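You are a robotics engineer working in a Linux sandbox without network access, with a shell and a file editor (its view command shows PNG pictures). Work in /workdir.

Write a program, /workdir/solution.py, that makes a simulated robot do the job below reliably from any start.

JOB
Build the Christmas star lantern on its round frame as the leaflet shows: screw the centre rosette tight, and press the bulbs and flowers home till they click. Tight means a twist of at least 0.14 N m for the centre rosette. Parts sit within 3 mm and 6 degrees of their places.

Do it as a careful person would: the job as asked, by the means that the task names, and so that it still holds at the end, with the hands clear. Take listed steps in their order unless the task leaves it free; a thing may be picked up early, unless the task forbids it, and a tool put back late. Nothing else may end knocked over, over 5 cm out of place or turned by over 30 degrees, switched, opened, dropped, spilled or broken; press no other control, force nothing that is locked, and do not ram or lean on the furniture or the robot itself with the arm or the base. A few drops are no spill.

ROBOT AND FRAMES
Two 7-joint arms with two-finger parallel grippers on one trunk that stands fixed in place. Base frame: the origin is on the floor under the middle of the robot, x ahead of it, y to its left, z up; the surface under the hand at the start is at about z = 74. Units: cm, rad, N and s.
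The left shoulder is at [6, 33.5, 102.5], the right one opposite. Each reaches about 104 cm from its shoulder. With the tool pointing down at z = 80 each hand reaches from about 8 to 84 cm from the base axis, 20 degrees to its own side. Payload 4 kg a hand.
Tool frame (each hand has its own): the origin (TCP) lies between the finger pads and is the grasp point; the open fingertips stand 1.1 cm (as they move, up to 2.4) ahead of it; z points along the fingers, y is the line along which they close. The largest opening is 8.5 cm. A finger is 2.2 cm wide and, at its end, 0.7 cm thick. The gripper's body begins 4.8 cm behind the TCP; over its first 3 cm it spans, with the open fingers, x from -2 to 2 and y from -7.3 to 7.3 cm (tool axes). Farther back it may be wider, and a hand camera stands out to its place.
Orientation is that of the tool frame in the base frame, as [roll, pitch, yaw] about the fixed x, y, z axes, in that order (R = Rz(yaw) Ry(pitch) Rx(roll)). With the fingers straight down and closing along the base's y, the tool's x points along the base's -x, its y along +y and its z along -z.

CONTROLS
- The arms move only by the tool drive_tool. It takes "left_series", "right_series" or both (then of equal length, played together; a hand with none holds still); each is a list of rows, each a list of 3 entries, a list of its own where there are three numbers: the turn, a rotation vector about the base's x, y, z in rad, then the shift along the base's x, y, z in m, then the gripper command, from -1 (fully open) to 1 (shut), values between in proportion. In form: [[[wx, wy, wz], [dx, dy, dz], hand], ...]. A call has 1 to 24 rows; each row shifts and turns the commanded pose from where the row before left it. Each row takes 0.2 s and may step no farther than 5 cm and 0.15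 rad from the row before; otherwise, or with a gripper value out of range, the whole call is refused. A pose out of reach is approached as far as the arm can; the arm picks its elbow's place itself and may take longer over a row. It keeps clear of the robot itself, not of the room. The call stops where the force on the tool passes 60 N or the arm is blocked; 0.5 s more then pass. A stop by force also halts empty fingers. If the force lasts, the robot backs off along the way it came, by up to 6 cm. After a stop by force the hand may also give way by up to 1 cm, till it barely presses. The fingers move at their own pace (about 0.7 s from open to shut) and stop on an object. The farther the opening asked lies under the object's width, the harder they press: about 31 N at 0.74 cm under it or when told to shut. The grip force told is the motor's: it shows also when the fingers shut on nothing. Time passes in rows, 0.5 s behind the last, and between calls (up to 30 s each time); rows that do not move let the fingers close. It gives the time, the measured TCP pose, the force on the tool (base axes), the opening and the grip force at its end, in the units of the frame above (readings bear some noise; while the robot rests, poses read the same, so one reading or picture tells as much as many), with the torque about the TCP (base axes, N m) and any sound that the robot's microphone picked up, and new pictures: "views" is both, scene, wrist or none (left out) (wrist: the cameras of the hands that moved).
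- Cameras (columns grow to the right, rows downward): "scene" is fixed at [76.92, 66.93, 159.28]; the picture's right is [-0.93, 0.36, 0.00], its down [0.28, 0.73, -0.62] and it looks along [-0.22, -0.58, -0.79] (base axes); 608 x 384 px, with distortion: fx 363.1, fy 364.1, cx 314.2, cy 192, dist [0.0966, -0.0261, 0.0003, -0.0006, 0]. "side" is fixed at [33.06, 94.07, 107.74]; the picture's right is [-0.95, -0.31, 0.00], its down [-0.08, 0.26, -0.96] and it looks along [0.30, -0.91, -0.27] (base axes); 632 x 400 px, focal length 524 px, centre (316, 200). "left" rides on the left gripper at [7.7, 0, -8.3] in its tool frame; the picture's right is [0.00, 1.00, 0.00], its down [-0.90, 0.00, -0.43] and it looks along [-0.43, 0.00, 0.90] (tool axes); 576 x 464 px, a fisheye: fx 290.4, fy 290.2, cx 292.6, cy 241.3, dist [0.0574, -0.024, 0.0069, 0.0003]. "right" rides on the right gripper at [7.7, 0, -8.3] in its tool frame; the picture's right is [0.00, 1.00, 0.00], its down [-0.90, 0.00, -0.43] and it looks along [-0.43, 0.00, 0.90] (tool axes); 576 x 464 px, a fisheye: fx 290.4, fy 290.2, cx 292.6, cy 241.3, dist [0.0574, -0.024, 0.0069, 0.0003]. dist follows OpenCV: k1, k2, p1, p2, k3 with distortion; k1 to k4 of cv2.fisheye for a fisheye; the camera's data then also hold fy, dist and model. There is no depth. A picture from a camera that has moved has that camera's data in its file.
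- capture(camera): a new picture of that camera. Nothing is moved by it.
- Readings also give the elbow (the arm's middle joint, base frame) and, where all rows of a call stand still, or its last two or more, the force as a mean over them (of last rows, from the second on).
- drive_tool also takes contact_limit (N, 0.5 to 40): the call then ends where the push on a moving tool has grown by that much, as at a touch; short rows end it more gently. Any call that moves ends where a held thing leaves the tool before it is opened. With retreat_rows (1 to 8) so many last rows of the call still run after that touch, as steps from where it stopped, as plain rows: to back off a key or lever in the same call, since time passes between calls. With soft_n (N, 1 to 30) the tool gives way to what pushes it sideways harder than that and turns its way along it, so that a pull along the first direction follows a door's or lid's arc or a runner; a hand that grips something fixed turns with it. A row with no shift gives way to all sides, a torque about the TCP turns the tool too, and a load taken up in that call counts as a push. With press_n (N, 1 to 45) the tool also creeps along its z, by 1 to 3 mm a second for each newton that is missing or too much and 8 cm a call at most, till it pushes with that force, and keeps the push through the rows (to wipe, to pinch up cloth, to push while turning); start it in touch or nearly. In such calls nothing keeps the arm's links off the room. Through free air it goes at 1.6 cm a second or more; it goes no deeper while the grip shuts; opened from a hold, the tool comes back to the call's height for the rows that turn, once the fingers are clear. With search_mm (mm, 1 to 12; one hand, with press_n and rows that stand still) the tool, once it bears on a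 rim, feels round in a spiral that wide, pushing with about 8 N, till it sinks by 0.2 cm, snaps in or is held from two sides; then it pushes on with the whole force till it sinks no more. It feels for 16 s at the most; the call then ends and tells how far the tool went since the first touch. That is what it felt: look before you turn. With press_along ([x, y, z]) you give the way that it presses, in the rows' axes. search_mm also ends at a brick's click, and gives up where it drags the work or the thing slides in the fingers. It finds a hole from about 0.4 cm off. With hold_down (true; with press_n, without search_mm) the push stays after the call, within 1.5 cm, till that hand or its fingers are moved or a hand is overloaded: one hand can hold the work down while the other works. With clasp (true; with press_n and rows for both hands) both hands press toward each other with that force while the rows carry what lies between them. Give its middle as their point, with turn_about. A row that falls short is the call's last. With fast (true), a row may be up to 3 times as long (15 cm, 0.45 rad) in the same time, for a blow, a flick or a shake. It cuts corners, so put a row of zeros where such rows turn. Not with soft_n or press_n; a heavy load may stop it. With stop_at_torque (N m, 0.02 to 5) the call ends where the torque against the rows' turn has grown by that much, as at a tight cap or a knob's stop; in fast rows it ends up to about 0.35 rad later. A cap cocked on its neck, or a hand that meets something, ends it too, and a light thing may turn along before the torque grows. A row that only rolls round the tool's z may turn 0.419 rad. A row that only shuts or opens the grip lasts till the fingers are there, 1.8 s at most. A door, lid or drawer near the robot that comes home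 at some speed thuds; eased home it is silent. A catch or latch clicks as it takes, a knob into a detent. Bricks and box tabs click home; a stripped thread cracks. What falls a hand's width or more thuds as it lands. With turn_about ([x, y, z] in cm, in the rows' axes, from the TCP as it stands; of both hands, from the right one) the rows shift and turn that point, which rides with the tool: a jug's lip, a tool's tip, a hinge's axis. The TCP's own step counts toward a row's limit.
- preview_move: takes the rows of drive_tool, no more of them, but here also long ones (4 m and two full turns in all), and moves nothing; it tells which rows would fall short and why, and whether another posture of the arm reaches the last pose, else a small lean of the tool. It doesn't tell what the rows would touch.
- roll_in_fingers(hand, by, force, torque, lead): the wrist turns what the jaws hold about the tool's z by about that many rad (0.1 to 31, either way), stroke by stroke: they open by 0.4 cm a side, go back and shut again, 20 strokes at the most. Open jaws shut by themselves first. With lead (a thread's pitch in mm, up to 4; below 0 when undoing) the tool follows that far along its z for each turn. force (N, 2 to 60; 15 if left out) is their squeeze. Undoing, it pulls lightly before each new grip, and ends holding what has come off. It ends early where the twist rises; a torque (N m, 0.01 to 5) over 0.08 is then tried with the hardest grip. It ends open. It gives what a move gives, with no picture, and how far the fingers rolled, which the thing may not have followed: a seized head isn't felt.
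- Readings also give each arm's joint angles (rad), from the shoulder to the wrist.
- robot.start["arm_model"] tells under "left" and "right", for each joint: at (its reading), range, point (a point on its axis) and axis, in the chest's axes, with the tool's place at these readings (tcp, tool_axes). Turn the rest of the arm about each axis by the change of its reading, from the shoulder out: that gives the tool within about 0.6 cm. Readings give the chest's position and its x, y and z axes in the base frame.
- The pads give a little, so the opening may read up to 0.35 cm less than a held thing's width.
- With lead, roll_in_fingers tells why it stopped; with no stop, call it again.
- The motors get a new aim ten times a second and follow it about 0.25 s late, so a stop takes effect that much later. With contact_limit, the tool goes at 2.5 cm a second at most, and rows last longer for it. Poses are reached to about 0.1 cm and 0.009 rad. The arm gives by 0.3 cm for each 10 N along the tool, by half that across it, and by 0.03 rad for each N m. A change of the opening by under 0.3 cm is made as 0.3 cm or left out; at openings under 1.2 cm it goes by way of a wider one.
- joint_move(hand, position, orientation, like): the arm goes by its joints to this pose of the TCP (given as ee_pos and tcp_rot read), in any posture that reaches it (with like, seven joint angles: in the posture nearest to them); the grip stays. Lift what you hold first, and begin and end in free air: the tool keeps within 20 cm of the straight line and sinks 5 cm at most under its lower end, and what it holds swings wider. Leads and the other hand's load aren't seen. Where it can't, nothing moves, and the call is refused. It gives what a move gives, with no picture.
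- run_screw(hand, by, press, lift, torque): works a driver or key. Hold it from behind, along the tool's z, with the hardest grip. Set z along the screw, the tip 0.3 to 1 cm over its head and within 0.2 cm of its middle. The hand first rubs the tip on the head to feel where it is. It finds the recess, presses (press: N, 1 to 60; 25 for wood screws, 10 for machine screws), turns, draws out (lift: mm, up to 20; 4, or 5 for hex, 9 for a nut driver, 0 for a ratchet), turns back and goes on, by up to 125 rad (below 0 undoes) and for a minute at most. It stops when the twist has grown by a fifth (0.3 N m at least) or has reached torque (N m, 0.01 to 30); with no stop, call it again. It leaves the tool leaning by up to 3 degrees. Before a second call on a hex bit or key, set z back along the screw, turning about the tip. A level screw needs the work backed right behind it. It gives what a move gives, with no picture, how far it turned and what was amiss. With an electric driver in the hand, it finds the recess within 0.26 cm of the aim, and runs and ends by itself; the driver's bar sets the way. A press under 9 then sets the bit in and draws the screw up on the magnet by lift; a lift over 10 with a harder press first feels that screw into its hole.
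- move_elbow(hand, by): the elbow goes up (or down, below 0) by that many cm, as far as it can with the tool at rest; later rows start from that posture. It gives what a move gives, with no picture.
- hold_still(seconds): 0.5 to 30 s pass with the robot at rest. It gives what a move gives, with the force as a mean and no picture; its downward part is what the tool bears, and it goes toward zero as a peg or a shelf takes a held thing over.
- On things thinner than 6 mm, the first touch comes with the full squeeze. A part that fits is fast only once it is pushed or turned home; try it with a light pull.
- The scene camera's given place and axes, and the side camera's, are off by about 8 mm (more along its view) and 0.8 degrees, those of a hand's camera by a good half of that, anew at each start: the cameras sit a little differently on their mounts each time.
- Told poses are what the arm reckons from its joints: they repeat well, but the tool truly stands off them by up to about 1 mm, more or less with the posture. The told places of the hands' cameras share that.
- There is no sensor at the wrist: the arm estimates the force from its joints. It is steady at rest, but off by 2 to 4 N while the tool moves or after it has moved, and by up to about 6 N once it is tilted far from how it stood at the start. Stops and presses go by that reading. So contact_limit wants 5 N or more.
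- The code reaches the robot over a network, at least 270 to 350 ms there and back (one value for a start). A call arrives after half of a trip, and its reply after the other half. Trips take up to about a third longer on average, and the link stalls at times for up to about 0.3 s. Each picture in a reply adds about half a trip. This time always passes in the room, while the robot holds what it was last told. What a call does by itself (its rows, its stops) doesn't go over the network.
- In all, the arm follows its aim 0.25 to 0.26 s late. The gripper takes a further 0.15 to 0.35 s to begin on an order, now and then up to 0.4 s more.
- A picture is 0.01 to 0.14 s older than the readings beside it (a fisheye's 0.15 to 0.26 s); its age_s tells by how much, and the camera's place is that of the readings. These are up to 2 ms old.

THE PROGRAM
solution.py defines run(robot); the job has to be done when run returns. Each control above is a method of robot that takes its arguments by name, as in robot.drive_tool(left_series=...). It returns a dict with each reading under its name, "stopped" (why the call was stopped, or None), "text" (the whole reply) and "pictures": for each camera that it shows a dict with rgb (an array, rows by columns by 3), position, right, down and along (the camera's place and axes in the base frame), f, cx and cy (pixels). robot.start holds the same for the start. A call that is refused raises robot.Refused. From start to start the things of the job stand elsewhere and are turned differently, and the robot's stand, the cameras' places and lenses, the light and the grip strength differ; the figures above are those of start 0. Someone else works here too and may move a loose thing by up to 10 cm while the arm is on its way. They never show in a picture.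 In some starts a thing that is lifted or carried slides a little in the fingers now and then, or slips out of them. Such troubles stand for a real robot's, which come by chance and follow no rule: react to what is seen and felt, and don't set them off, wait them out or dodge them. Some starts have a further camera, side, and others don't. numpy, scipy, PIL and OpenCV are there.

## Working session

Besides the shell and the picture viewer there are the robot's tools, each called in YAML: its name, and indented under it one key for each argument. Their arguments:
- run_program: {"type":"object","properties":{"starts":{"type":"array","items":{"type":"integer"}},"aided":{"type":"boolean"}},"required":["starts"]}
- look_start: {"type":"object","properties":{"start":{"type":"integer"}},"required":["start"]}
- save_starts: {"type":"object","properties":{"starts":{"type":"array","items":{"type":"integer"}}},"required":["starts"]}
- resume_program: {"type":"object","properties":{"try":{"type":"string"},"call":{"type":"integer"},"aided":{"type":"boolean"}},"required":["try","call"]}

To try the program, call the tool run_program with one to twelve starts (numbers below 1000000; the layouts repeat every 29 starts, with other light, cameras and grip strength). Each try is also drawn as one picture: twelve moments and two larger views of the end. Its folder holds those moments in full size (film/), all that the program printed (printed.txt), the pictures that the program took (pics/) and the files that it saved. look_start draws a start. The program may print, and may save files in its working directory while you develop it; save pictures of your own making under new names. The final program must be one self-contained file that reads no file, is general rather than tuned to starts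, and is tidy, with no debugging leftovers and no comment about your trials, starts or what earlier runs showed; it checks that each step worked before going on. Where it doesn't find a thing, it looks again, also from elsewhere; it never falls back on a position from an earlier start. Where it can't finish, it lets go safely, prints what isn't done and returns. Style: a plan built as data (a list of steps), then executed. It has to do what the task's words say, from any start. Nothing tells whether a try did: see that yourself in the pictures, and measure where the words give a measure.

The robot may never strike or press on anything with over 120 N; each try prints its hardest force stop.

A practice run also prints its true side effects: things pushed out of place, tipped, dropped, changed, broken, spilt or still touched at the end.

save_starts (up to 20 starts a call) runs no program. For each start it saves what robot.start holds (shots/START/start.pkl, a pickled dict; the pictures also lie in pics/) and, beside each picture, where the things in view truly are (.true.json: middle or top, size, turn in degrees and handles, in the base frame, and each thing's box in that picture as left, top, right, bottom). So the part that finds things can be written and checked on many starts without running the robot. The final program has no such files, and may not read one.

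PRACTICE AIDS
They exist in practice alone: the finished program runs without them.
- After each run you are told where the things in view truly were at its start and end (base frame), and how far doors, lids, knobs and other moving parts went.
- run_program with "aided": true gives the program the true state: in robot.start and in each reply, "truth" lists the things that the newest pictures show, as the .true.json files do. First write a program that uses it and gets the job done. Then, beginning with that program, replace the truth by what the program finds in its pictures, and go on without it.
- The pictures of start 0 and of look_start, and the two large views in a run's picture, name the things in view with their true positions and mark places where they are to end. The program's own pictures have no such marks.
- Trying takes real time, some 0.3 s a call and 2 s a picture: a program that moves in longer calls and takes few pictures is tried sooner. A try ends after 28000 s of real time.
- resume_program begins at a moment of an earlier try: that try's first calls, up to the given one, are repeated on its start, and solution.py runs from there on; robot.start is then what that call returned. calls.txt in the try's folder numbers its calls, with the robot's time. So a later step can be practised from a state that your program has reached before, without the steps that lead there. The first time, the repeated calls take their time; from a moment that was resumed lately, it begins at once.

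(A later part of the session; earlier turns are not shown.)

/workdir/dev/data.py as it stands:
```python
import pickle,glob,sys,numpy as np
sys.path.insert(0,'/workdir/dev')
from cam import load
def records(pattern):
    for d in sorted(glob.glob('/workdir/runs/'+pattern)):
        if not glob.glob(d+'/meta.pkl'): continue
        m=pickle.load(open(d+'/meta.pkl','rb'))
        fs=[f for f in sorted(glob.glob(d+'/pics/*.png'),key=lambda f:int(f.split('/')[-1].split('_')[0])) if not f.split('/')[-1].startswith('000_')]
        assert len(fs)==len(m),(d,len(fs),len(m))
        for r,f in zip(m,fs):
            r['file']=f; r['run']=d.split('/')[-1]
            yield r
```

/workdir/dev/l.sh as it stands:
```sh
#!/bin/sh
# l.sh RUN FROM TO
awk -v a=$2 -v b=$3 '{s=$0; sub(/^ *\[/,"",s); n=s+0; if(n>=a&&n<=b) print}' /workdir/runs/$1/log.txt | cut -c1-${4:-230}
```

```bash
cd /workdir && sh dev/l.sh 039_start3009 395 450; cat dev/pics.py; ls runs/039_start3009 | head; cat dev/p4_job.py
```

```text
  [396] follow [64.6   5.5  75.48] y-0.1 l0.0 support=0.9 seen=0.7 moved=[ 0.08 -0.05 -0.04 -0.   -0.   -0.01]
  [396] spotted bulb[ 75.66 -19.96  74.92]l0 bulb[ 75.23 -24.45  74.92]l0 bulb[ 74.79 -28.92  74.92]l0 cost=[0.03 0.01 0.  ] others=0.
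  [399] near [ 74.81 -28.9   74.92] y-0.0 l0.0 support=0.84 seen=1. shares=[0.84]
  [401] near [ 74.73 -28.91  74.92] y-0.0 l0.0 support=1. seen=1. shares=[1.]
  [401] crossed [ 74.77 -28.92  75.02] y-0.0 l0.0 over_level=0.1
  [405] last [ 74.83 -28.89  74.92] y-0.2 l0.0 support=0.26 seen=1. shares=[0.26] moved=[ 0.08  0.02  0.    0.    0.   -0.17]
[405 t812 cpu59] press bulb 3 home: the bulb is not between the fingers
  [409] follow [64.64  5.53 75.5 ] y-0.1 l0.0 support=0.94 seen=0.51 moved=[ 0.11 -0.02 -0.02  0.   -0.   -0.01]
  [409] spotted bulb[ 75.66 -19.94  74.92]l0 bulb[ 75.23 -24.4   74.92]l0 bulb[ 74.78 -28.88  74.92]l0 cost=[0.03 0.01 0.15] others=0.
  [412] near [ 75.24 -24.42  74.92] y-0.0 l0.0 support=0.88 seen=1. shares=[0.88]
  [414] near [ 75.17 -24.43  74.92] y-0.0 l0.0 support=1. seen=1. shares=[1.]
  [414] crossed [ 75.2  -24.45  75.03] y-0.0 l0.0 over_level=0.11
  [418] last [ 75.4  -24.4   74.92] y0.0 l0.0 support=0.5 seen=1. shares=[0.5] moved=[ 0.21  0.03 -0.    0.    0.    0.02]
  [419] shut [ 75.19 -24.43  74.92] y-0.0 l0.0 opening=2. width=2. cost=0.01 off=[ 0.03 -0.08 -0.01] tilt=[-0. 20. -0.]
  [423] held [54.6   5.72 81.48] y38.9 l0.0 support=0.86 seen=1. shares=[0.86] moved=[ 0.05  0.    0.   -0.2   0.06 -0.  ] opening=2.
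  [423] follow [64.52  5.51 75.44] y-0.1 l0.0 support=0.93 seen=0.97 moved=[-0.   -0.04 -0.08  0.    0.    0.04]
  [425] held [59.3   9.47 78.2 ] y38.9 l0.0 support=0.79 seen=1. shares=[0.79] moved=[ 0.1   0.06 -0.    0.07 -0.09 -0.  ] opening=2.
  [425] follow [64.5   5.51 75.46] y-0.1 l0.0 support=0.92 seen=0.69 moved=[-0.02  0.   -0.06  0.    0.   -0.  ]
  [427] felt [59.22  9.47 76.2 ] y38.9 l0.3 gap=0.08 hand=F[0.9, -1.3, 4.3] w2.0 [38.9 20.3  0.1] 
  [428] heard heard: snap 
  [428] pressed [59.32  9.51 76.06] y39.0 l0.8 gap=-0.06 hand=F[-1.95, -3.63, 15.03] w2.0 [39.  20.8 -0. ] heard: snap
  [432] follow [64.53  5.52 75.43] y-0.1 l0.0 support=0.92 seen=0.99 moved=[ 0.03  0.01 -0.09  0.    0.   -0.  ]
  [432] sits [59.21  9.42 76.2 ] y143.9 l0.0 support=1. seen=1. shares=[1.] off=[0.02 0.02 0.  ]
[432 t850 cpu60] done: press bulb 3 home
  [435] follow [64.63  5.5  75.5 ] y-0.1 l0.0 support=0.91 seen=0.76 moved=[ 0.1  -0.02 -0.03 -0.   -0.   -0.05]
  [435] spotted bulb[ 75.67 -19.95  74.92]l0 bulb[ 74.79 -28.91  74.92]l0 cost=[0.   0.15] others=0.
  [438] near [ 75.56 -19.92  74.92] y-0.0 l0.0 support=0.99 seen=1. shares=[0.99]
  [440] near [ 75.59 -19.96  74.92] y-0.0 l0.0 support=1. seen=1. shares=[1.]
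  [440] crossed [ 75.58 -19.96  74.81] y-0.0 l0.0 over_level=-0.11
  [444] last [ 75.78 -19.88  74.92] y0.1 l0.0 support=0.61 seen=1. shares=[0.61] moved=[ 0.2   0.07 -0.    0.   -0.    0.11]
  [445] shut [ 75.58 -19.95  74.92] y0.0 l0.0 opening=2. width=2. cost=0. off=[-0.02 -0.01 -0.02] tilt=[15. 20.  0.]
  [449] held [54.5  -1.75 81.41] y20.8 l0.0 support=0.8 seen=1. shares=[0.8] moved=[0.15 0.09 0.   0.15 0.25 0.  ] opening=2.
  [449] follow [64.55  5.52 75.44] y-0.1 l0.0 support=0.9 seen=0.91 moved=[ 0.02 -0.01 -0.08  0.    0.   -0.01]
import sys; sys.path.insert(0,'dev')
from data import *
from PIL import Image
import cv2
tiles=[]
for a in sys.argv[1:]:
    run,lo,hi=a.split(':')
    for r in records(run):
        if int(lo)<=r['n']<=int(hi):
            im=np.array(Image.open(r['file']).convert('RGB')); cv2.putText(im,f"{r['run'][4:]} {r['n']}",(5,25),0,0.8,(255,255,0),2); tiles.append(im)
while len(tiles)%3: tiles.append(tiles[0]*0)
Image.fromarray(np.vstack([np.hstack(tiles[i:i+3]) for i in range(0,len(tiles),3)])).save('dev/m1.png')
calls.txt
film
film.png
joints.txt
log.txt
meta.pkl
pics
printed.txt
solution.py


# ---------------------------------------------------------------- ways to take a part

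SPARES = (1.4, 0.8)  # how much wider than a part the fingers open around it, the best first
DETOUR = 7.0  # the cost of setting a part aside to take it anew


@dataclass
class Grip:
    """One way to hold a part."""
    tool: np.ndarray  # in the part's axes
    width: float
    opening: float
    cost: float


@dataclass
class Choice:
    """A part, what stands around it, the grip for it, and where it must be set aside first, if so."""
    cost: float
    part: np.ndarray = None
    around: list = None
    grip: Grip = None
    aside: np.ndarray = None


def gripping(kind, waist, turn, tilt):
    """The tool's pose in the axes of a part that it holds."""
    (x, width), lean = waist, np.radians(tilt)
    T = tool_pose([x, 0, kind.middle], turn, tilt)
    beyond = (kind.middle - kind.low - 1.1 * abs(np.sin(lean))) / np.cos(lean)
    return shifted(T, (beyond - fingertips(width)) * T[:3, 2])


@lru_cache(maxsize=None)
def grips(kind):
    """All ways to hold a part, the best first."""
    return sorted((Grip(gripping(kind, waist, turn, tilt), waist[1], waist[1] + spare, 0.8 * i + 0.4 * j + k)
                   for i, waist in enumerate(kind.waists) for j, tilt in enumerate(kind.tilts)
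                   for k, spare in enumerate(SPARES) for turn in kind.turns), key=lambda grip: grip.cost)


def footprint(solid):
    """The sides of a convex solid as seen from above, and its top."""
    return ConvexHull(solid[:, :2]).equations, solid[:, 2].max()


def crowding(points, around):
    """A cost for how near some points, coming straight down, get to the footprints around."""
    gaps = [np.max(points[:, :2] @ sides[:, :2].T + sides[:, 2], 1)[points[:, 2] < top + 0.1] for sides, top in around]
    gap = np.min(np.hstack(gaps), initial=0.5)
    return 8 * (0.5 - gap) + 10 * (gap < 0.1)


def same_fingers(A, B):
    """Whether two poses of the tool put the fingers in about the same places."""
    return apart(A, B) < 0.8 and abs(A[:3, 1] @ B[:3, 1]) > 0.94


# ---------------------------------------------------------------- the job

TABLE = 74.0  # a first guess; the pictures refine it
SNUG = 0.07  # N m at which the rosette has come down, and the loose frame does not yet turn along
TWIST = 0.5  # N m that it must then bear: 0.14 counts as tight, and the arm's estimate is rough
HOLD = 14  # N with which the frame is held against the table meanwhile
PITCH = 1.0  # mm
LEAFLET = 19.0  # how far behind the frame's middle the leaflet stands
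ATTEMPTS = 6

# How a part is pressed till it clicks: the force, the manner, and the least gap to its seat at which
# that is of use. Below it, the part has slid up in the fingers, which would only bear on the frame.
PRESSES = ((18, {"soft_n": 3}, -1.0), (25, {"soft_n": 3}, -0.2), (9, {"search_mm": 6}, 0.25), (32, {"soft_n": 3}, -0.2))

# Sights of the frame that tell how a camera sits on its mount: distance, turn, roll.
SIGHTS = ((25, 0, 30), (23, 55, 0), (25, 0, -30), (23, -55, 0))
# Where a hand looks for parts: cm ahead of the frame and out to its own side.
LOOKOUTS = ((-2, 30), (0, 0), (8, 32), (-14, 30), (-2, 46), (0, 15), (-20, 5), (12, 12))


class Builder:
    """Knows where the frame is and what is on it, and does the steps of the plan."""

    def __init__(self, robot):
        self.robot = robot
        self.hands = {side: Hand(robot, side) for side in ("left", "right")}
        self.frame = None
        self.table = TABLE
        self.back = 0.0  # what shows beyond this x is only a picture on the leaflet
        self.fitted = set()  # (kind, slot) pairs
        self.tries = Counter()  # how often a part has been brought to each such seat
        self.vacated = {kind: [] for kind in KINDS}  # the poses in which the taken parts stood
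        self.blocked = []  # poses of the tool with which a part could not be taken
        self.screwed = False  # whether the rosette's thread may have caught
        self.lead = None  # where to look first for a part that has gone astray

    # ---- the hands

    def park(self, hand):
        if not hand.parked:
            hand.swing(tool_pose([38, 42 * hand.outward, self.table + 24], 15 * hand.outward, 0), self.table + 16)
            hand.parked = True

    def use(self, side):
        """One hand works at a time; the other waits at its own side."""
        self.park(self.hands["right" if side == "left" else "left"])
        return self.hands[side]

    def loaded(self):
        return next((hand for hand in self.hands.values() if hand.load), None)

    def look_at(self, hand, spot, *sight):
        T = hand.lookout(np.asarray(spot, float), *sight)
        if T is None:
            return None
        tallest = self.table + (6.5 if self.tries[BULB, 0] else 5.3)
        hand.swing(T, tallest + 2.5 + SAG + (3 if hand.load else 0))
        return hand.look()

    # ---- the frame

    def find_frame(self, hand):
        """Looks for the frame from where it was last seen, and then from all along the table."""
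        spots = [(60, y * hand.outward, self.table) for y in (10, -10, 30)]
        about = 0.0
        if self.frame is not None:
            spots, about = [self.frame[:3, 3]] + spots, yaw_of(self.frame)
        for spot in spots:
            view = self.look_at(hand, spot, 32)
            if view and hand.load:
                view.hide(carry(hand.part, hand.load.kind.body))
            match = view and spot_frame(view, self.table, self.fitted, about)
            if match:
                self.frame = match.pose
                self.back = max(self.back, self.frame[0, 3] + LEAFLET)
                note("frame", self.frame, support=match.support)
                return view
        raise Setback("the frame was not found")

    def check_frame(self, hand, view):
        """The frame's pose, refitted to a view that shows enough of it. If it has been moved, it is looked for."""
        match = fit([view], frame_patches(self.fitted), self.frame, [1, 1, 0.1, 0, 0, 3], 0.8, 2)
        note("follow", match.pose, support=match.support, seen=match.seen, moved=change_from(self.frame, match.pose))
        if match.seen > 0.3 and match.support < 0.5:
            self.find_frame(hand)
            raise Setback("the frame was not where it had been")
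        frame = match.pose if match.seen > 0.3 else self.frame
        return shifted(frame, (self.table + FRAME_HEIGHT - frame[2, 3]) * UP)

    def look_over(self, hand, spot, distance):
        """Looks down on a spot of the frame, and refits the frame to that view."""
        view = self.look_at(hand, spot, distance)
        if view is None:
            raise Setback("the frame is out of reach")
        self.frame = self.check_frame(hand, view)
        return view

    def calibrate(self, side):
        """Finds how a hand's camera sits on its mount, from sights of the frame all round."""
        hand = self.use(side)
        patches = frame_patches(self.fitted)
        views = [self.find_frame(hand)] + [self.look_at(hand, self.frame[:3, 3], *sight) for sight in SIGHTS]
        views = [view for view in views if view]

        def misfit(values):
            frame, misses = nudged(self.frame, values[6:] * [1, 1, 1, 0, 0, 1]), []
            for view, (points, pixels, normals) in marks:
                view.set_mount(values[:6])
                misses.append(np.sum((view.project(carry(frame, points)) - pixels) * normals, 1))
            return np.hstack([*misses, values * np.repeat([2.0, 0.1], 6)])

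        for search in (1.6, 0.3, 0.0):
            matches = [fit([view], patches, self.frame, [1, 1, 1, 1, 1, 2], search, 2) for view in views]
            marks = [(view, match.marks) for view, match in zip(views, matches) if match.support > 0.55]
            if len(marks) < 4:
                raise Setback("the frame was not seen well enough")
            solved = least_squares(misfit, np.r_[hand.mount, np.zeros(6)], loss="soft_l1", f_scale=0.5)
            error = np.median(np.abs(misfit(solved.x)))
            if error > 1.0:
                raise Setback("the sights of the frame do not agree")
            hand.mount, self.frame = solved.x[:6], nudged(self.frame, solved.x[6:] * [1, 1, 1, 0, 0, 1])
            for view in views:
                view.set_mount(hand.mount)
        note("calibrate", self.frame, mount=hand.mount, error=error, support=[m.support for m in matches])
        self.table = self.frame[2, 3] - FRAME_HEIGHT

    def seat(self, kind, slot):
        return self.frame @ kind.place(slot)

    # ---- finding and taking a part

    def loose_parts(self, view):
        """The kind and pose of each loose part in a view, beside the frame or dropped on it."""
        for kind, slot in self.fitted:
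            view.hide(carry(self.seat(kind, slot), circle(*kind.heart)))
        loose = []
        for kind in (kind for kind in KINDS if any((kind, slot) not in self.fitted for slot in range(kind.count))):
            parts = [T for T in spot_parts(view, kind, self.table + kind.stands)
                     if apart(T, self.frame) > FRAME_RADIUS and T[0, 3] < self.back]
            if kind is not BULB:
                known = parts + [self.seat(kind, slot) for fitted, slot in self.fitted if fitted is kind]
                parts += [T for T in spot_parts(view, kind, self.table + FRAME_HEIGHT + 0.5)
                          if apart(T, self.frame) < FRAME_RADIUS + 1 and all(apart(T, A) > 1.5 for A in known)]
            for part in parts:
                view.hide(carry(part, kind.body if kind is ROSETTE else circle(*kind.heart)))
                loose.append((kind, part))
        return loose

    def around(self, loose):
        """The footprints of all that stands on the frame and of some loose parts."""
        solids = [carry(self.frame, solid) for solid in frame_solids(self.fitted)]
        solids += [carry(part, kind.body) for kind, part in loose]
        solids += [carry(part, RACK) for kind, part in loose if kind is BULB]
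        return [footprint(solid) for solid in solids]

    def choose(self, hand, kind, slot, part, around):
        """The best way to take a part and bring it to its seat, or else to a free place."""
        goals = [(0.0, self.seat(kind, slot), None)]
        goals += [(DETOUR, place, place) for place in self.vacated[kind]
                  if apart(place, part) > 4 and not crowding(carry(place, kind.body), around)]
        best = Choice(np.inf)
        for grip in grips(kind):
            tool, fingers = part @ grip.tool, finger_points(grip.opening)
            cost = grip.cost + hand.effort(tool) + 6 * sum(same_fingers(tool, T) for T in self.blocked)
            if cost < best.cost:
                cost += crowding(carry(tool, fingers), around)
            for extra, place, aside in goals:
                if cost + extra < best.cost:
                    there = hand.bringing(kind, np.linalg.inv(grip.tool), place)
                    total = cost + extra + hand.effort(there) + crowding(carry(there, fingers), around)
                    if total < best.cost:
                        best = Choice(total, part, around, grip, aside)
< truncated lines 287-304 >
...         if choices:
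                    # A part that has dropped onto the frame is in the way there, so it comes first.
                    return hand, min(choices, key=lambda c: (apart(c.part, self.frame) > FRAME_RADIUS, c.cost))
                self.lead = next((part[:3, 3] for found, part in loose if found is kind), self.lead)
        raise Setback(f"no loose {kind.name} was found within reach")

    def measure(self, hand, kind, part, grip):
        """Looks at a part from two sides on the way down to it, and gives its exact pose."""
        views, hearts, level = [], [], self.table + kind.stands
        for _ in range(2):
            tool = part @ grip.tool
            heading = tool_angles(tool)[0]
            if views:
                above = shifted(tool, 4.5 * UP - 1.5 * toward(heading))
                hand.go(shifted(above, 2.5 * UP), above)
            else:
                beside = [shifted(tool, 7 * UP + 9.5 * toward(heading + turn)) for turn in (180, 130, -130)]
                hand.travel(min(beside, key=hand.effort), self.table + 10)
            views.append(hand.look())
            match = fit_part(views[-1:], kind, part, level, 1.2)
            note("near", match.pose, support=match.support, seen=match.seen, shares=match.shares)
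            if not still_there(match):
                raise Setback(f"the {kind.name} is no longer where it was seen")
            part = match.pose
            hearts.append(carry(part, kind.heart[1] * UP))
        heart = crossing([view.eye for view in views], hearts)
        note("crossed", shifted(part, heart - hearts[-1]), over_level=heart[2] - kind.heart[1] - level)
        return fit_part(views, kind, shifted(part, heart - hearts[-1]), level).pose

    def reach_for(self, hand, kind, part, goal):
        """Lowers the open fingers around a part, and looks whether it is still between them."""
        hand.travel(shifted(goal, 3 * UP), goal[2, 3] + 4.5)
        if not hand.feel(goal, 0.5) and hand.tool[2, 3] > goal[2, 3] + 0.4:
            raise Setback(f"something is in the fingers' way at the {kind.name}")
        view = hand.look()
        guess = turned_to_suit(view, kind, part) if kind is ROSETTE else part
        match = fit([view], kind.patches, guess, [1, 1, 0, 0, 0, 3], 0.8)
        note("last", match.pose, support=match.support, seen=match.seen, shares=match.shares, moved=change_from(guess, match.pose))
        if not still_there(match) or apart(match.pose, part) > 0.6:
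            raise Setback(f"the {kind.name} is not between the fingers")

    def grasp(self, hand, kind, slot, choice):
        """Shuts the fingers on a chosen part, and gives the choice as it was made from close by."""
        hand.asked = choice.grip.opening
        part = self.measure(hand, kind, choice.part, choice.grip)
        choice = self.choose(hand, kind, slot, part, choice.around)
        if not choice.grip:
            raise Setback(f"the {kind.name} is out of reach")
        grip = choice.grip
        goal, hand.asked = part @ grip.tool, grip.opening
        self.reach_for(hand, kind, part, goal)
        held = np.linalg.inv(hand.tool) @ part
        hand.shut()
        note("shut", part, opening=hand.opening, width=grip.width, cost=choice.cost, off=change_from(goal, hand.tool)[:3], tilt=tool_angles(goal))
        if abs(hand.opening - grip.width) > 0.7:
            raise Setback(f"the fingers missed the {kind.name}")
        hand.load = Load(kind, held, grip.width, grip.opening)
        return choice

    def take(self, kind, slot):
        hand, choice = self.search(kind, slot)
        self.lead = choice.part[:3, 3]
        try:
            choice = self.grasp(hand, kind, slot, choice)
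        except Setback:
            self.blocked.append(choice.part @ choice.grip.tool)
            raise
        self.lead = None
        if apart(choice.part, self.frame) > FRAME_RADIUS + 3 and lean_of(choice.part) < 1:
            self.vacated[kind].append(choice.part)
        hand.rise(self.table + kind.carried - choice.part[2, 3])
        if choice.aside is not None:
            self.set_down(hand, choice.aside)
            raise Setback(f"the {kind.name} was hemmed in, and is now set aside")
        return hand

    def set_down(self, hand, place):
        """Puts the held part on a place where one of its kind has stood."""
        kind = hand.load.kind
        goal = hand.bringing(kind, hand.load.pose, place)
        hand.travel(shifted(goal, 2.5 * UP), goal[2, 3] + self.table + kind.carried - place[2, 3])
        hand.feel(shifted(goal, -0.3 * UP))
        if kind is BULB and hand.tool[2, 3] > goal[2, 3] + 0.3:
            hand.press(9, search_mm=8)
        self.vacated[kind] = [T for T in self.vacated[kind] if apart(T, place) > 4]
        self.lead = place[:3, 3]
        self.let_go(hand)

    def let_go(self, hand):
        behind = shifted(hand.tool, 7 * UP - 5 * toward(tool_angles(hand.tool)[0]))
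        hand.open(hand.load.opening)
        hand.rise(7)
        hand.go(behind)

    # ---- fitting it

    def follow_held(self, hand, view):
        """Refits the held part, which may have slid in the fingers, and then masks it in the view."""
        load = hand.load
        between_pads = np.ptp(load.kind.body[:, 1]) < load.width + 0.5
        match = fit_part([View(view.picture, hand.mount) if between_pads else view],
                         load.kind, hand.part, hand.part[2, 3], 0.8)
        note("held", match.pose, support=match.support, seen=match.seen, shares=match.shares, moved=change_from(hand.part, match.pose), opening=hand.opening)
        if convincing(load.kind, match):
            load.pose = np.linalg.inv(hand.tool) @ match.pose
        view.hide(carry(hand.part, load.kind.body))

    def insert(self, hand, slot):
        """Brings the held part onto its seat, and presses it there if it is one that clicks."""
        load, kind = hand.load, hand.load.kind
        seat = self.seat(kind, slot)
        spin = np.linalg.inv(seat) @ hand.bringing(kind, load.pose, seat) @ load.pose

        def over(height):
            return shifted(self.seat(kind, slot) @ spin, height * UP) @ np.linalg.inv(load.pose)

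        def gap():
            return hand.part[2, 3] - self.seat(kind, slot)[2, 3]

        high = self.table + kind.carried - seat[2, 3]
        hand.travel(shifted(over(high), -6 * toward(tool_angles(over(high))[0])), over(high)[2, 3])
        view = hand.look()
        self.follow_held(hand, view)
        self.frame = self.check_frame(hand, view)
        hand.go(over(high), over(kind.post + 1.1))
        view = hand.look()
        self.follow_held(hand, view)
        self.frame = self.check_frame(hand, view)
        hand.go(over(kind.post + 0.9))
        self.tries[kind, slot] += 1
        span = min(1 + 3 * self.tries[kind, slot], 9)
        hand.clicked = False
        hand.feel(over(-0.25), 0.25)
        note("felt", hand.part, gap=gap(), hand=hand)
        if gap() > kind.travel + 0.3:
            hand.press(9, search_mm=span)
            note("searched", hand.part, gap=gap(), hand=hand)
        if not kind.clicks:
            if gap() > kind.travel + 0.4:
                raise Setback(f"the {kind.name} did not find its seat")
            return
        for force, manner, least in PRESSES:
            if not hand.clicked and gap() > least:
                hand.press(force, **manner)
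                note("pressed", hand.part, gap=gap(), hand=hand)
        if not hand.clicked and gap() > 0.05:
            raise Setback(f"the {kind.name} did not find its seat")

    def sits(self, view, kind, slot):
        """Whether a view shows a part flat on its seat. The list of fitted parts is kept to that."""
        seat = shifted(self.seat(kind, slot), kind.travel / 2 * UP)
        guess = seat if kind is POINT else turned_to_suit(view, kind, seat)
        match = fit([view], kind.patches, guess, [1, 1, 0, 0, 0, 8 * bool(kind.period)], 0.3)
        note("sits", match.pose, support=match.support, seen=match.seen, shares=match.shares, off=change_from(seat, match.pose)[:3])
        shown = match.seen > 0.5 and match.support > (0.55 if kind is BULB else 0.4)
        if shown and close(match.pose, guess, 0.3, 5 if kind is POINT else 180):
            self.fitted.add((kind, slot))
        else:
            self.fitted.discard((kind, slot))
        return (kind, slot) in self.fitted

    def looks_seated(self, kind, slot):
        between = (self.seat(kind, slot)[:3, 3] + self.frame[:3, 3]) / 2
        return self.sits(self.look_over(self.use(kind.hand), between, 21), kind, slot)

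    def push_home(self, kind, slot):
        """Presses a part that stands on its seat with the shut fingertips."""
        top = carry(self.seat(kind, slot), kind.body[:, 2].max() * UP)
        ways = [(hand, tilt, tool_pose(top, hand.facing(top), tilt))
                for hand in self.hands.values() for tilt in (0, 7, 14, 21)]
        ways = [(hand, tilt, shifted(T, -fingertips(0) * T[:3, 2])) for hand, tilt, T in ways]
        hand, _, goal = min(ways, key=lambda way: way[0].effort(way[2]) + way[1] / 14 + 2 * way[0].parked)
        self.use(hand.side).shut()
        hand.travel(shifted(goal, 2.5 * UP), self.table + 12)
        hand.clicked = False
        hand.feel(shifted(goal, -0.3 * UP), 0.25)
        for force in (18, 25, 32):
            if not hand.clicked:
                hand.press(force)
                note("pushed", hand.tool, gap=hand.tool[2, 3] - goal[2, 3], hand=hand)
        home = hand.clicked or abs(hand.tool[2, 3] - goal[2, 3]) < 0.35
        hand.rise(8)
        hand.open(WIDEST)
        if not home:
            raise Setback(f"the {kind.name} did not go home")

    def mount(self, kind, slot):
        """Takes a part and fits it. After a setback it goes on from where things stand."""
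        hand, tries = self.loaded(), self.tries[kind, slot]
        if hand and tries == 2 and kind is not BULB and self.vacated[kind]:
            self.set_down(hand, self.vacated[kind][-1])
            hand = None
        elif not hand and tries and self.looks_seated(kind, slot):
            return self.push_home(kind, slot) if kind.clicks else None
        hand = hand or self.take(kind, slot)
        self.insert(hand, slot)
        self.let_go(hand)
        view = hand.look()
        self.fitted.add((kind, slot))
        self.frame = self.check_frame(hand, view)
        if not self.sits(view, kind, slot):
            self.lead = self.seat(kind, slot)[:3, 3]
            raise Setback(f"the {kind.name} does not sit right")
        if kind.clicks and not hand.clicked:
            self.push_home(kind, slot)

    def inspect(self, side, *kinds):
        """Looks over the fitted parts of some kinds, and fits anew what has come off."""
        hand = self.loaded() or self.use(side)
        if not hand.load:
            hand.open(WIDEST)
        view = self.look_over(hand, self.frame[:3, 3], 25)
        for kind, slot in [seat for seat in self.tries if seat[0] in kinds and not self.sits(view, *seat)]:
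            self.lead = self.seat(kind, slot)[:3, 3]
            self.mount(kind, slot)

    def tighten(self):
        """Screws the rosette down with whichever hand can stand upright over it."""
        def upright(hand):
            turn = hand.facing(self.frame[:3, 3]) - yaw_of(self.frame)
            return shifted(self.seat(ROSETTE, 0) @ gripping(ROSETTE, ROSETTE.waists[0], turn, 0), 0.25 * UP)

        side = min(self.hands.values(), key=lambda hand: hand.effort(upright(hand))).side
        hand = self.use(side)
        if self.screwed:
            self.look_over(hand, self.frame[:3, 3], 25)
        else:
            self.inspect(side, ROSETTE)
            self.use(side)
        hand.asked = opening = ROSETTE.waists[0][1] + 1.7
        self.reach_for(hand, ROSETTE, shifted(self.seat(ROSETTE, 0), ROSETTE.travel / 2 * UP), upright(hand))
        self.screwed = True
        for _ in range(10):
            snug = hand.roll(SNUG, PITCH)
            note("roll", hand.tool, hand=hand)
            if snug:
                hand.go(upright(hand))
                hand.shut()
                hand.press(HOLD, soft_n=3)
                tight = all(hand.twist(TWIST, HOLD) for _ in range(3))
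                hand.open(opening)
                if tight:
                    hand.rise(8)
                    return
        raise Setback("the rosette does not tighten")

    def put_back(self):
        hand = self.loaded()
        if hand:
            kind = hand.load.kind
            free = pose([self.frame[0, 3] - FRAME_RADIUS - 4, 20 * hand.outward, self.table], yaw_of(hand.part))
            self.set_down(hand, self.vacated[kind][-1] if self.vacated[kind] else free)

    def clear_hands(self):
        for hand in self.hands.values():
            self.park(hand)

    # ---- when things go wrong

    def recover(self, setback):
        """Gets the hands back into free air."""
        for hand in self.hands.values():
            if isinstance(setback, Slip) and hand.load:
                self.lead = hand.part[:3, 3]
                hand.open(hand.load.opening)
            elif not hand.load and hand.asked == 0:
                hand.open(hand.opening + SPARES[0])
            if not hand.parked:
                hand.rise(max(self.table + 12 - hand.tool[2, 3], 0))

    def attempt(self, title, action, *arguments):
        """Does a step, several times if need be; tells whether it got done."""
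        for _ in range(ATTEMPTS):
            try:
                action(self, *arguments)
            except (Setback, self.robot.Refused) as setback:
                print(f"{title}: {setback}")
                with suppress(Setback, self.robot.Refused):
                    self.recover(setback)
                if "no loose" in str(setback) and _ > 0: return False  #D
            else:
                print("done:", title)
                return True
        return False


PLAN = [
    ("set the left camera", Builder.calibrate, "left"),
    ("set the right camera", Builder.calibrate, "right"),
    *[(f"lay star point {slot + 1}", Builder.mount, POINT, slot) for slot in range(5)],
    ("check the star", Builder.inspect, "left", POINT),
    ("set the rosette on its stud", Builder.mount, ROSETTE, 0),
    ("screw the rosette tight", Builder.tighten),
    *[(f"press flower {slot + 1} home", Builder.mount, FLOWER, slot) for slot in range(5)],
    *[(f"press bulb {slot + 1} home", Builder.mount, BULB, slot) for slot in range(5)],
    ("check the lantern", Builder.inspect, "right", FLOWER, BULB),
    ("take the hands away", Builder.clear_hands),
]


def run(robot):
    builder = Builder(robot)
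    for number, step in enumerate(PLAN):
        if not builder.attempt(*step):
            builder.attempt("put back what is held", Builder.put_back)
            builder.attempt(*PLAN[-1])
            print("not done:", "; ".join(title for title, *_ in PLAN[number:]))
            return
```

```bash
cd /workdir && python dev/pics.py 039_start3009:379:379 039_start3009:401:405 039_start3009:418:418 039_start3009:444:444 039_start3007:362:362; sh dev/l.sh 039_start3009 450 520; grep -n "def still_there" -A8 dev/p2_things.py dev/p1_vision.py; grep -h " last " runs/039*/log.txt | awk '{for(i=1;i<=NF;i++) if($i ~ /^support=/){sub("support=","",$i); print $i}}' | sort -n | head -30 | tr '\n' ' '
```

```text
  [451] held [59.24  1.7  78.22] y20.9 l0.0 support=0.82 seen=1. shares=[0.82] moved=[-0.    0.01 -0.   -0.04  0.33  0.  ] opening=2.
  [451] follow [64.53  5.49 75.42] y-0.1 l0.0 support=0.83 seen=0.81 moved=[-0.01 -0.02 -0.1   0.    0.   -0.03]
  [453] felt [59.28  1.68 76.19] y20.8 l0.2 gap=0.07 hand=F[-0.5, 1.8, 5.6] w2.0 [36.1 20.5 -0.5] 
  [454] heard heard: snap 
  [454] pressed [59.34  1.73 76.06] y20.8 l1.2 gap=-0.06 hand=F[-3.31, -0.66, 15.33] w2.0 [36.1 21.4 -0.4] heard: snap
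  [458] follow [64.53  5.49 75.42] y-0.1 l0.0 support=0.9 seen=0.94 moved=[-0.    0.   -0.1   0.    0.    0.01]
  [458] sits [59.17  1.63 76.2 ] y-144.1 l0.0 support=0.94 seen=1. shares=[0.94] off=[-0.01  0.01  0.  ]
[458 t888 cpu62] done: press bulb 4 home
  [461] follow [64.64  5.5  75.49] y-0.1 l0.0 support=0.87 seen=0.73 moved=[ 0.11  0.01 -0.03 -0.   -0.    0.01]
  [461] spotted bulb[ 74.8  -28.89  74.92]l0 cost=[0.15] others=0.
  [464] near [ 74.74 -28.89  74.92] y0.0 l0.0 support=0.95 seen=1. shares=[0.95]
  [466] near [ 74.76 -28.91  74.92] y0.0 l0.0 support=1. seen=1. shares=[1.]
  [466] crossed [ 74.76 -28.91  74.87] y0.0 l0.0 over_level=-0.06
  [470] last [ 74.89 -28.84  74.92] y-0.0 l0.0 support=0.57 seen=1. shares=[0.57] moved=[ 0.13  0.06  0.    0.    0.   -0.01]
  [471] shut [ 74.76 -28.9   74.92] y0.0 l0.0 opening=1.97 width=2. cost=0.15 off=[0.02 0.04 0.  ] tilt=[30. 20.  0.]
  [475] held [61.63 -3.96 81.38] y2.6 l0.0 support=0.56 seen=1. shares=[0.56] moved=[ 0.11  0.09  0.   -0.01  0.33  0.  ] opening=1.97
  [475] follow [64.53  5.54 75.45] y-0.1 l0.0 support=0.84 seen=0.96 moved=[-0.    0.04 -0.07  0.    0.    0.  ]
  [477] held [66.76 -0.71 78.26] y3.2 l0.0 support=0.57 seen=1. shares=[0.57] moved=[ 0.16 -0.03  0.   -0.   -0.   -0.  ] opening=1.97
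  [477] follow [64.54  5.53 75.43] y-0.1 l0.0 support=0.81 seen=0.72 moved=[ 0.01 -0.01 -0.09  0.    0.   -0.01]
  [479] felt [66.63 -0.75 76.21] y2.7 l0.1 gap=0.09 hand=F[-1.3, -2.6, 5.1] w1.97 [32.6 20.   0.1] 
  [480] heard heard: snap 
  [480] pressed [66.59 -0.8  76.11] y2.6 l0.4 gap=-0.01 hand=F[-3.1, -3.25, 15.01] w1.97 [32.6 20.3 -0.1] heard: snap
  [484] follow [64.55  5.52 75.44] y-0.1 l0.0 support=0.84 seen=1. moved=[ 0.01 -0.01 -0.08  0.   -0.    0.03]
  [484] sits [66.57 -0.75 76.2 ] y-72.1 l0.0 support=1. seen=1. shares=[1.] off=[-0.01  0.01  0.  ]
[484 t926 cpu63] done: press bulb 5 home
  [488] follow [64.53  5.57 75.45] y-0.1 l0.0 support=0.86 seen=1. moved=[-0.02  0.04 -0.07  0.    0.   -0.01]
  [488] sits [73.17 11.84 75.6 ] y22.5 l0.0 support=1. seen=1. shares=[1. 1.] off=[-0.11 -0.06 -0.  ]
  [488] sits [61.21 15.75 75.6 ] y23.3 l0.0 support=1. seen=1. shares=[1. 1.] off=[-0.   -0.09 -0.  ]
  [488] sits [53.8   5.58 75.6 ] y23.7 l0.0 support=0.98 seen=1. shares=[1.   0.97] off=[ 0.07 -0.01 -0.  ]
  [488] sits [61.19 -4.6  75.6 ] y67.5 l0.0 support=1. seen=1. shares=[1. 1.] off=[ 0.01  0.1  -0.  ]
  [488] sits [73.15 -0.73 75.6 ] y22.1 l0.0 support=1. seen=1. shares=[1. 1.] off=[-0.1   0.07 -0.  ]
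  [488] sits [71.    5.55 76.2 ] y-0.1 l0.0 support=0.88 seen=1. shares=[0.88] off=[-0.13 -0.    0.  ]
  [488] sits [66.47 11.8  76.2 ] y71.9 l0.0 support=0.93 seen=1. shares=[0.93] off=[-0.11 -0.03  0.  ]
  [488] sits [59.2   9.44 76.2 ] y143.9 l0.0 support=1. seen=1. shares=[1.] off=[-0.   -0.02  0.  ]
  [488] sits [59.21  1.71 76.2 ] y-144.1 l0.0 support=0.96 seen=1. shares=[0.96] off=[ 0.02  0.02 -0.  ]
  [488] sits [66.45 -0.7  76.2 ] y-72.1 l0.0 support=0.9 seen=1. shares=[0.9] off=[-0.1   0.02  0.  ]
[488 t931 cpu63] done: check the lantern
[489 t935 cpu63] done: take the hands away
dev/p2_things.py:131:def still_there(match):
dev/p2_things.py-132-    """Whether a match bears out a part that was seen at that place just before."""
dev/p2_things.py-133-    return match.seen > 0.5 and match.support > 0.3
dev/p2_things.py-134-
dev/p2_things.py-135-
dev/p2_things.py-136-def turned_to_suit(view, kind, T):
dev/p2_things.py-137-    """The pose T, turned about the part's axis to where the view bears it out best."""
dev/p2_things.py-138-    turns = np.arange(0, kind.period or 1, min(9, kind.period / 6) or 1)
dev/p2_things.py-139-    return max((T @ pose(yaw=turn) for turn in turns), key=lambda A: glance(view, kind.patches, A))
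0.26 0.43 0.46 0.49 0.49 0.5 0.5 0.51 0.51 0.53 0.53 0.54 0.54 0.54 0.56 0.56 0.57 0.57 0.59 0.59 0.59 0.59 0.6 0.6 0.61 0.61 0.62 0.64 0.64 0.64 
```

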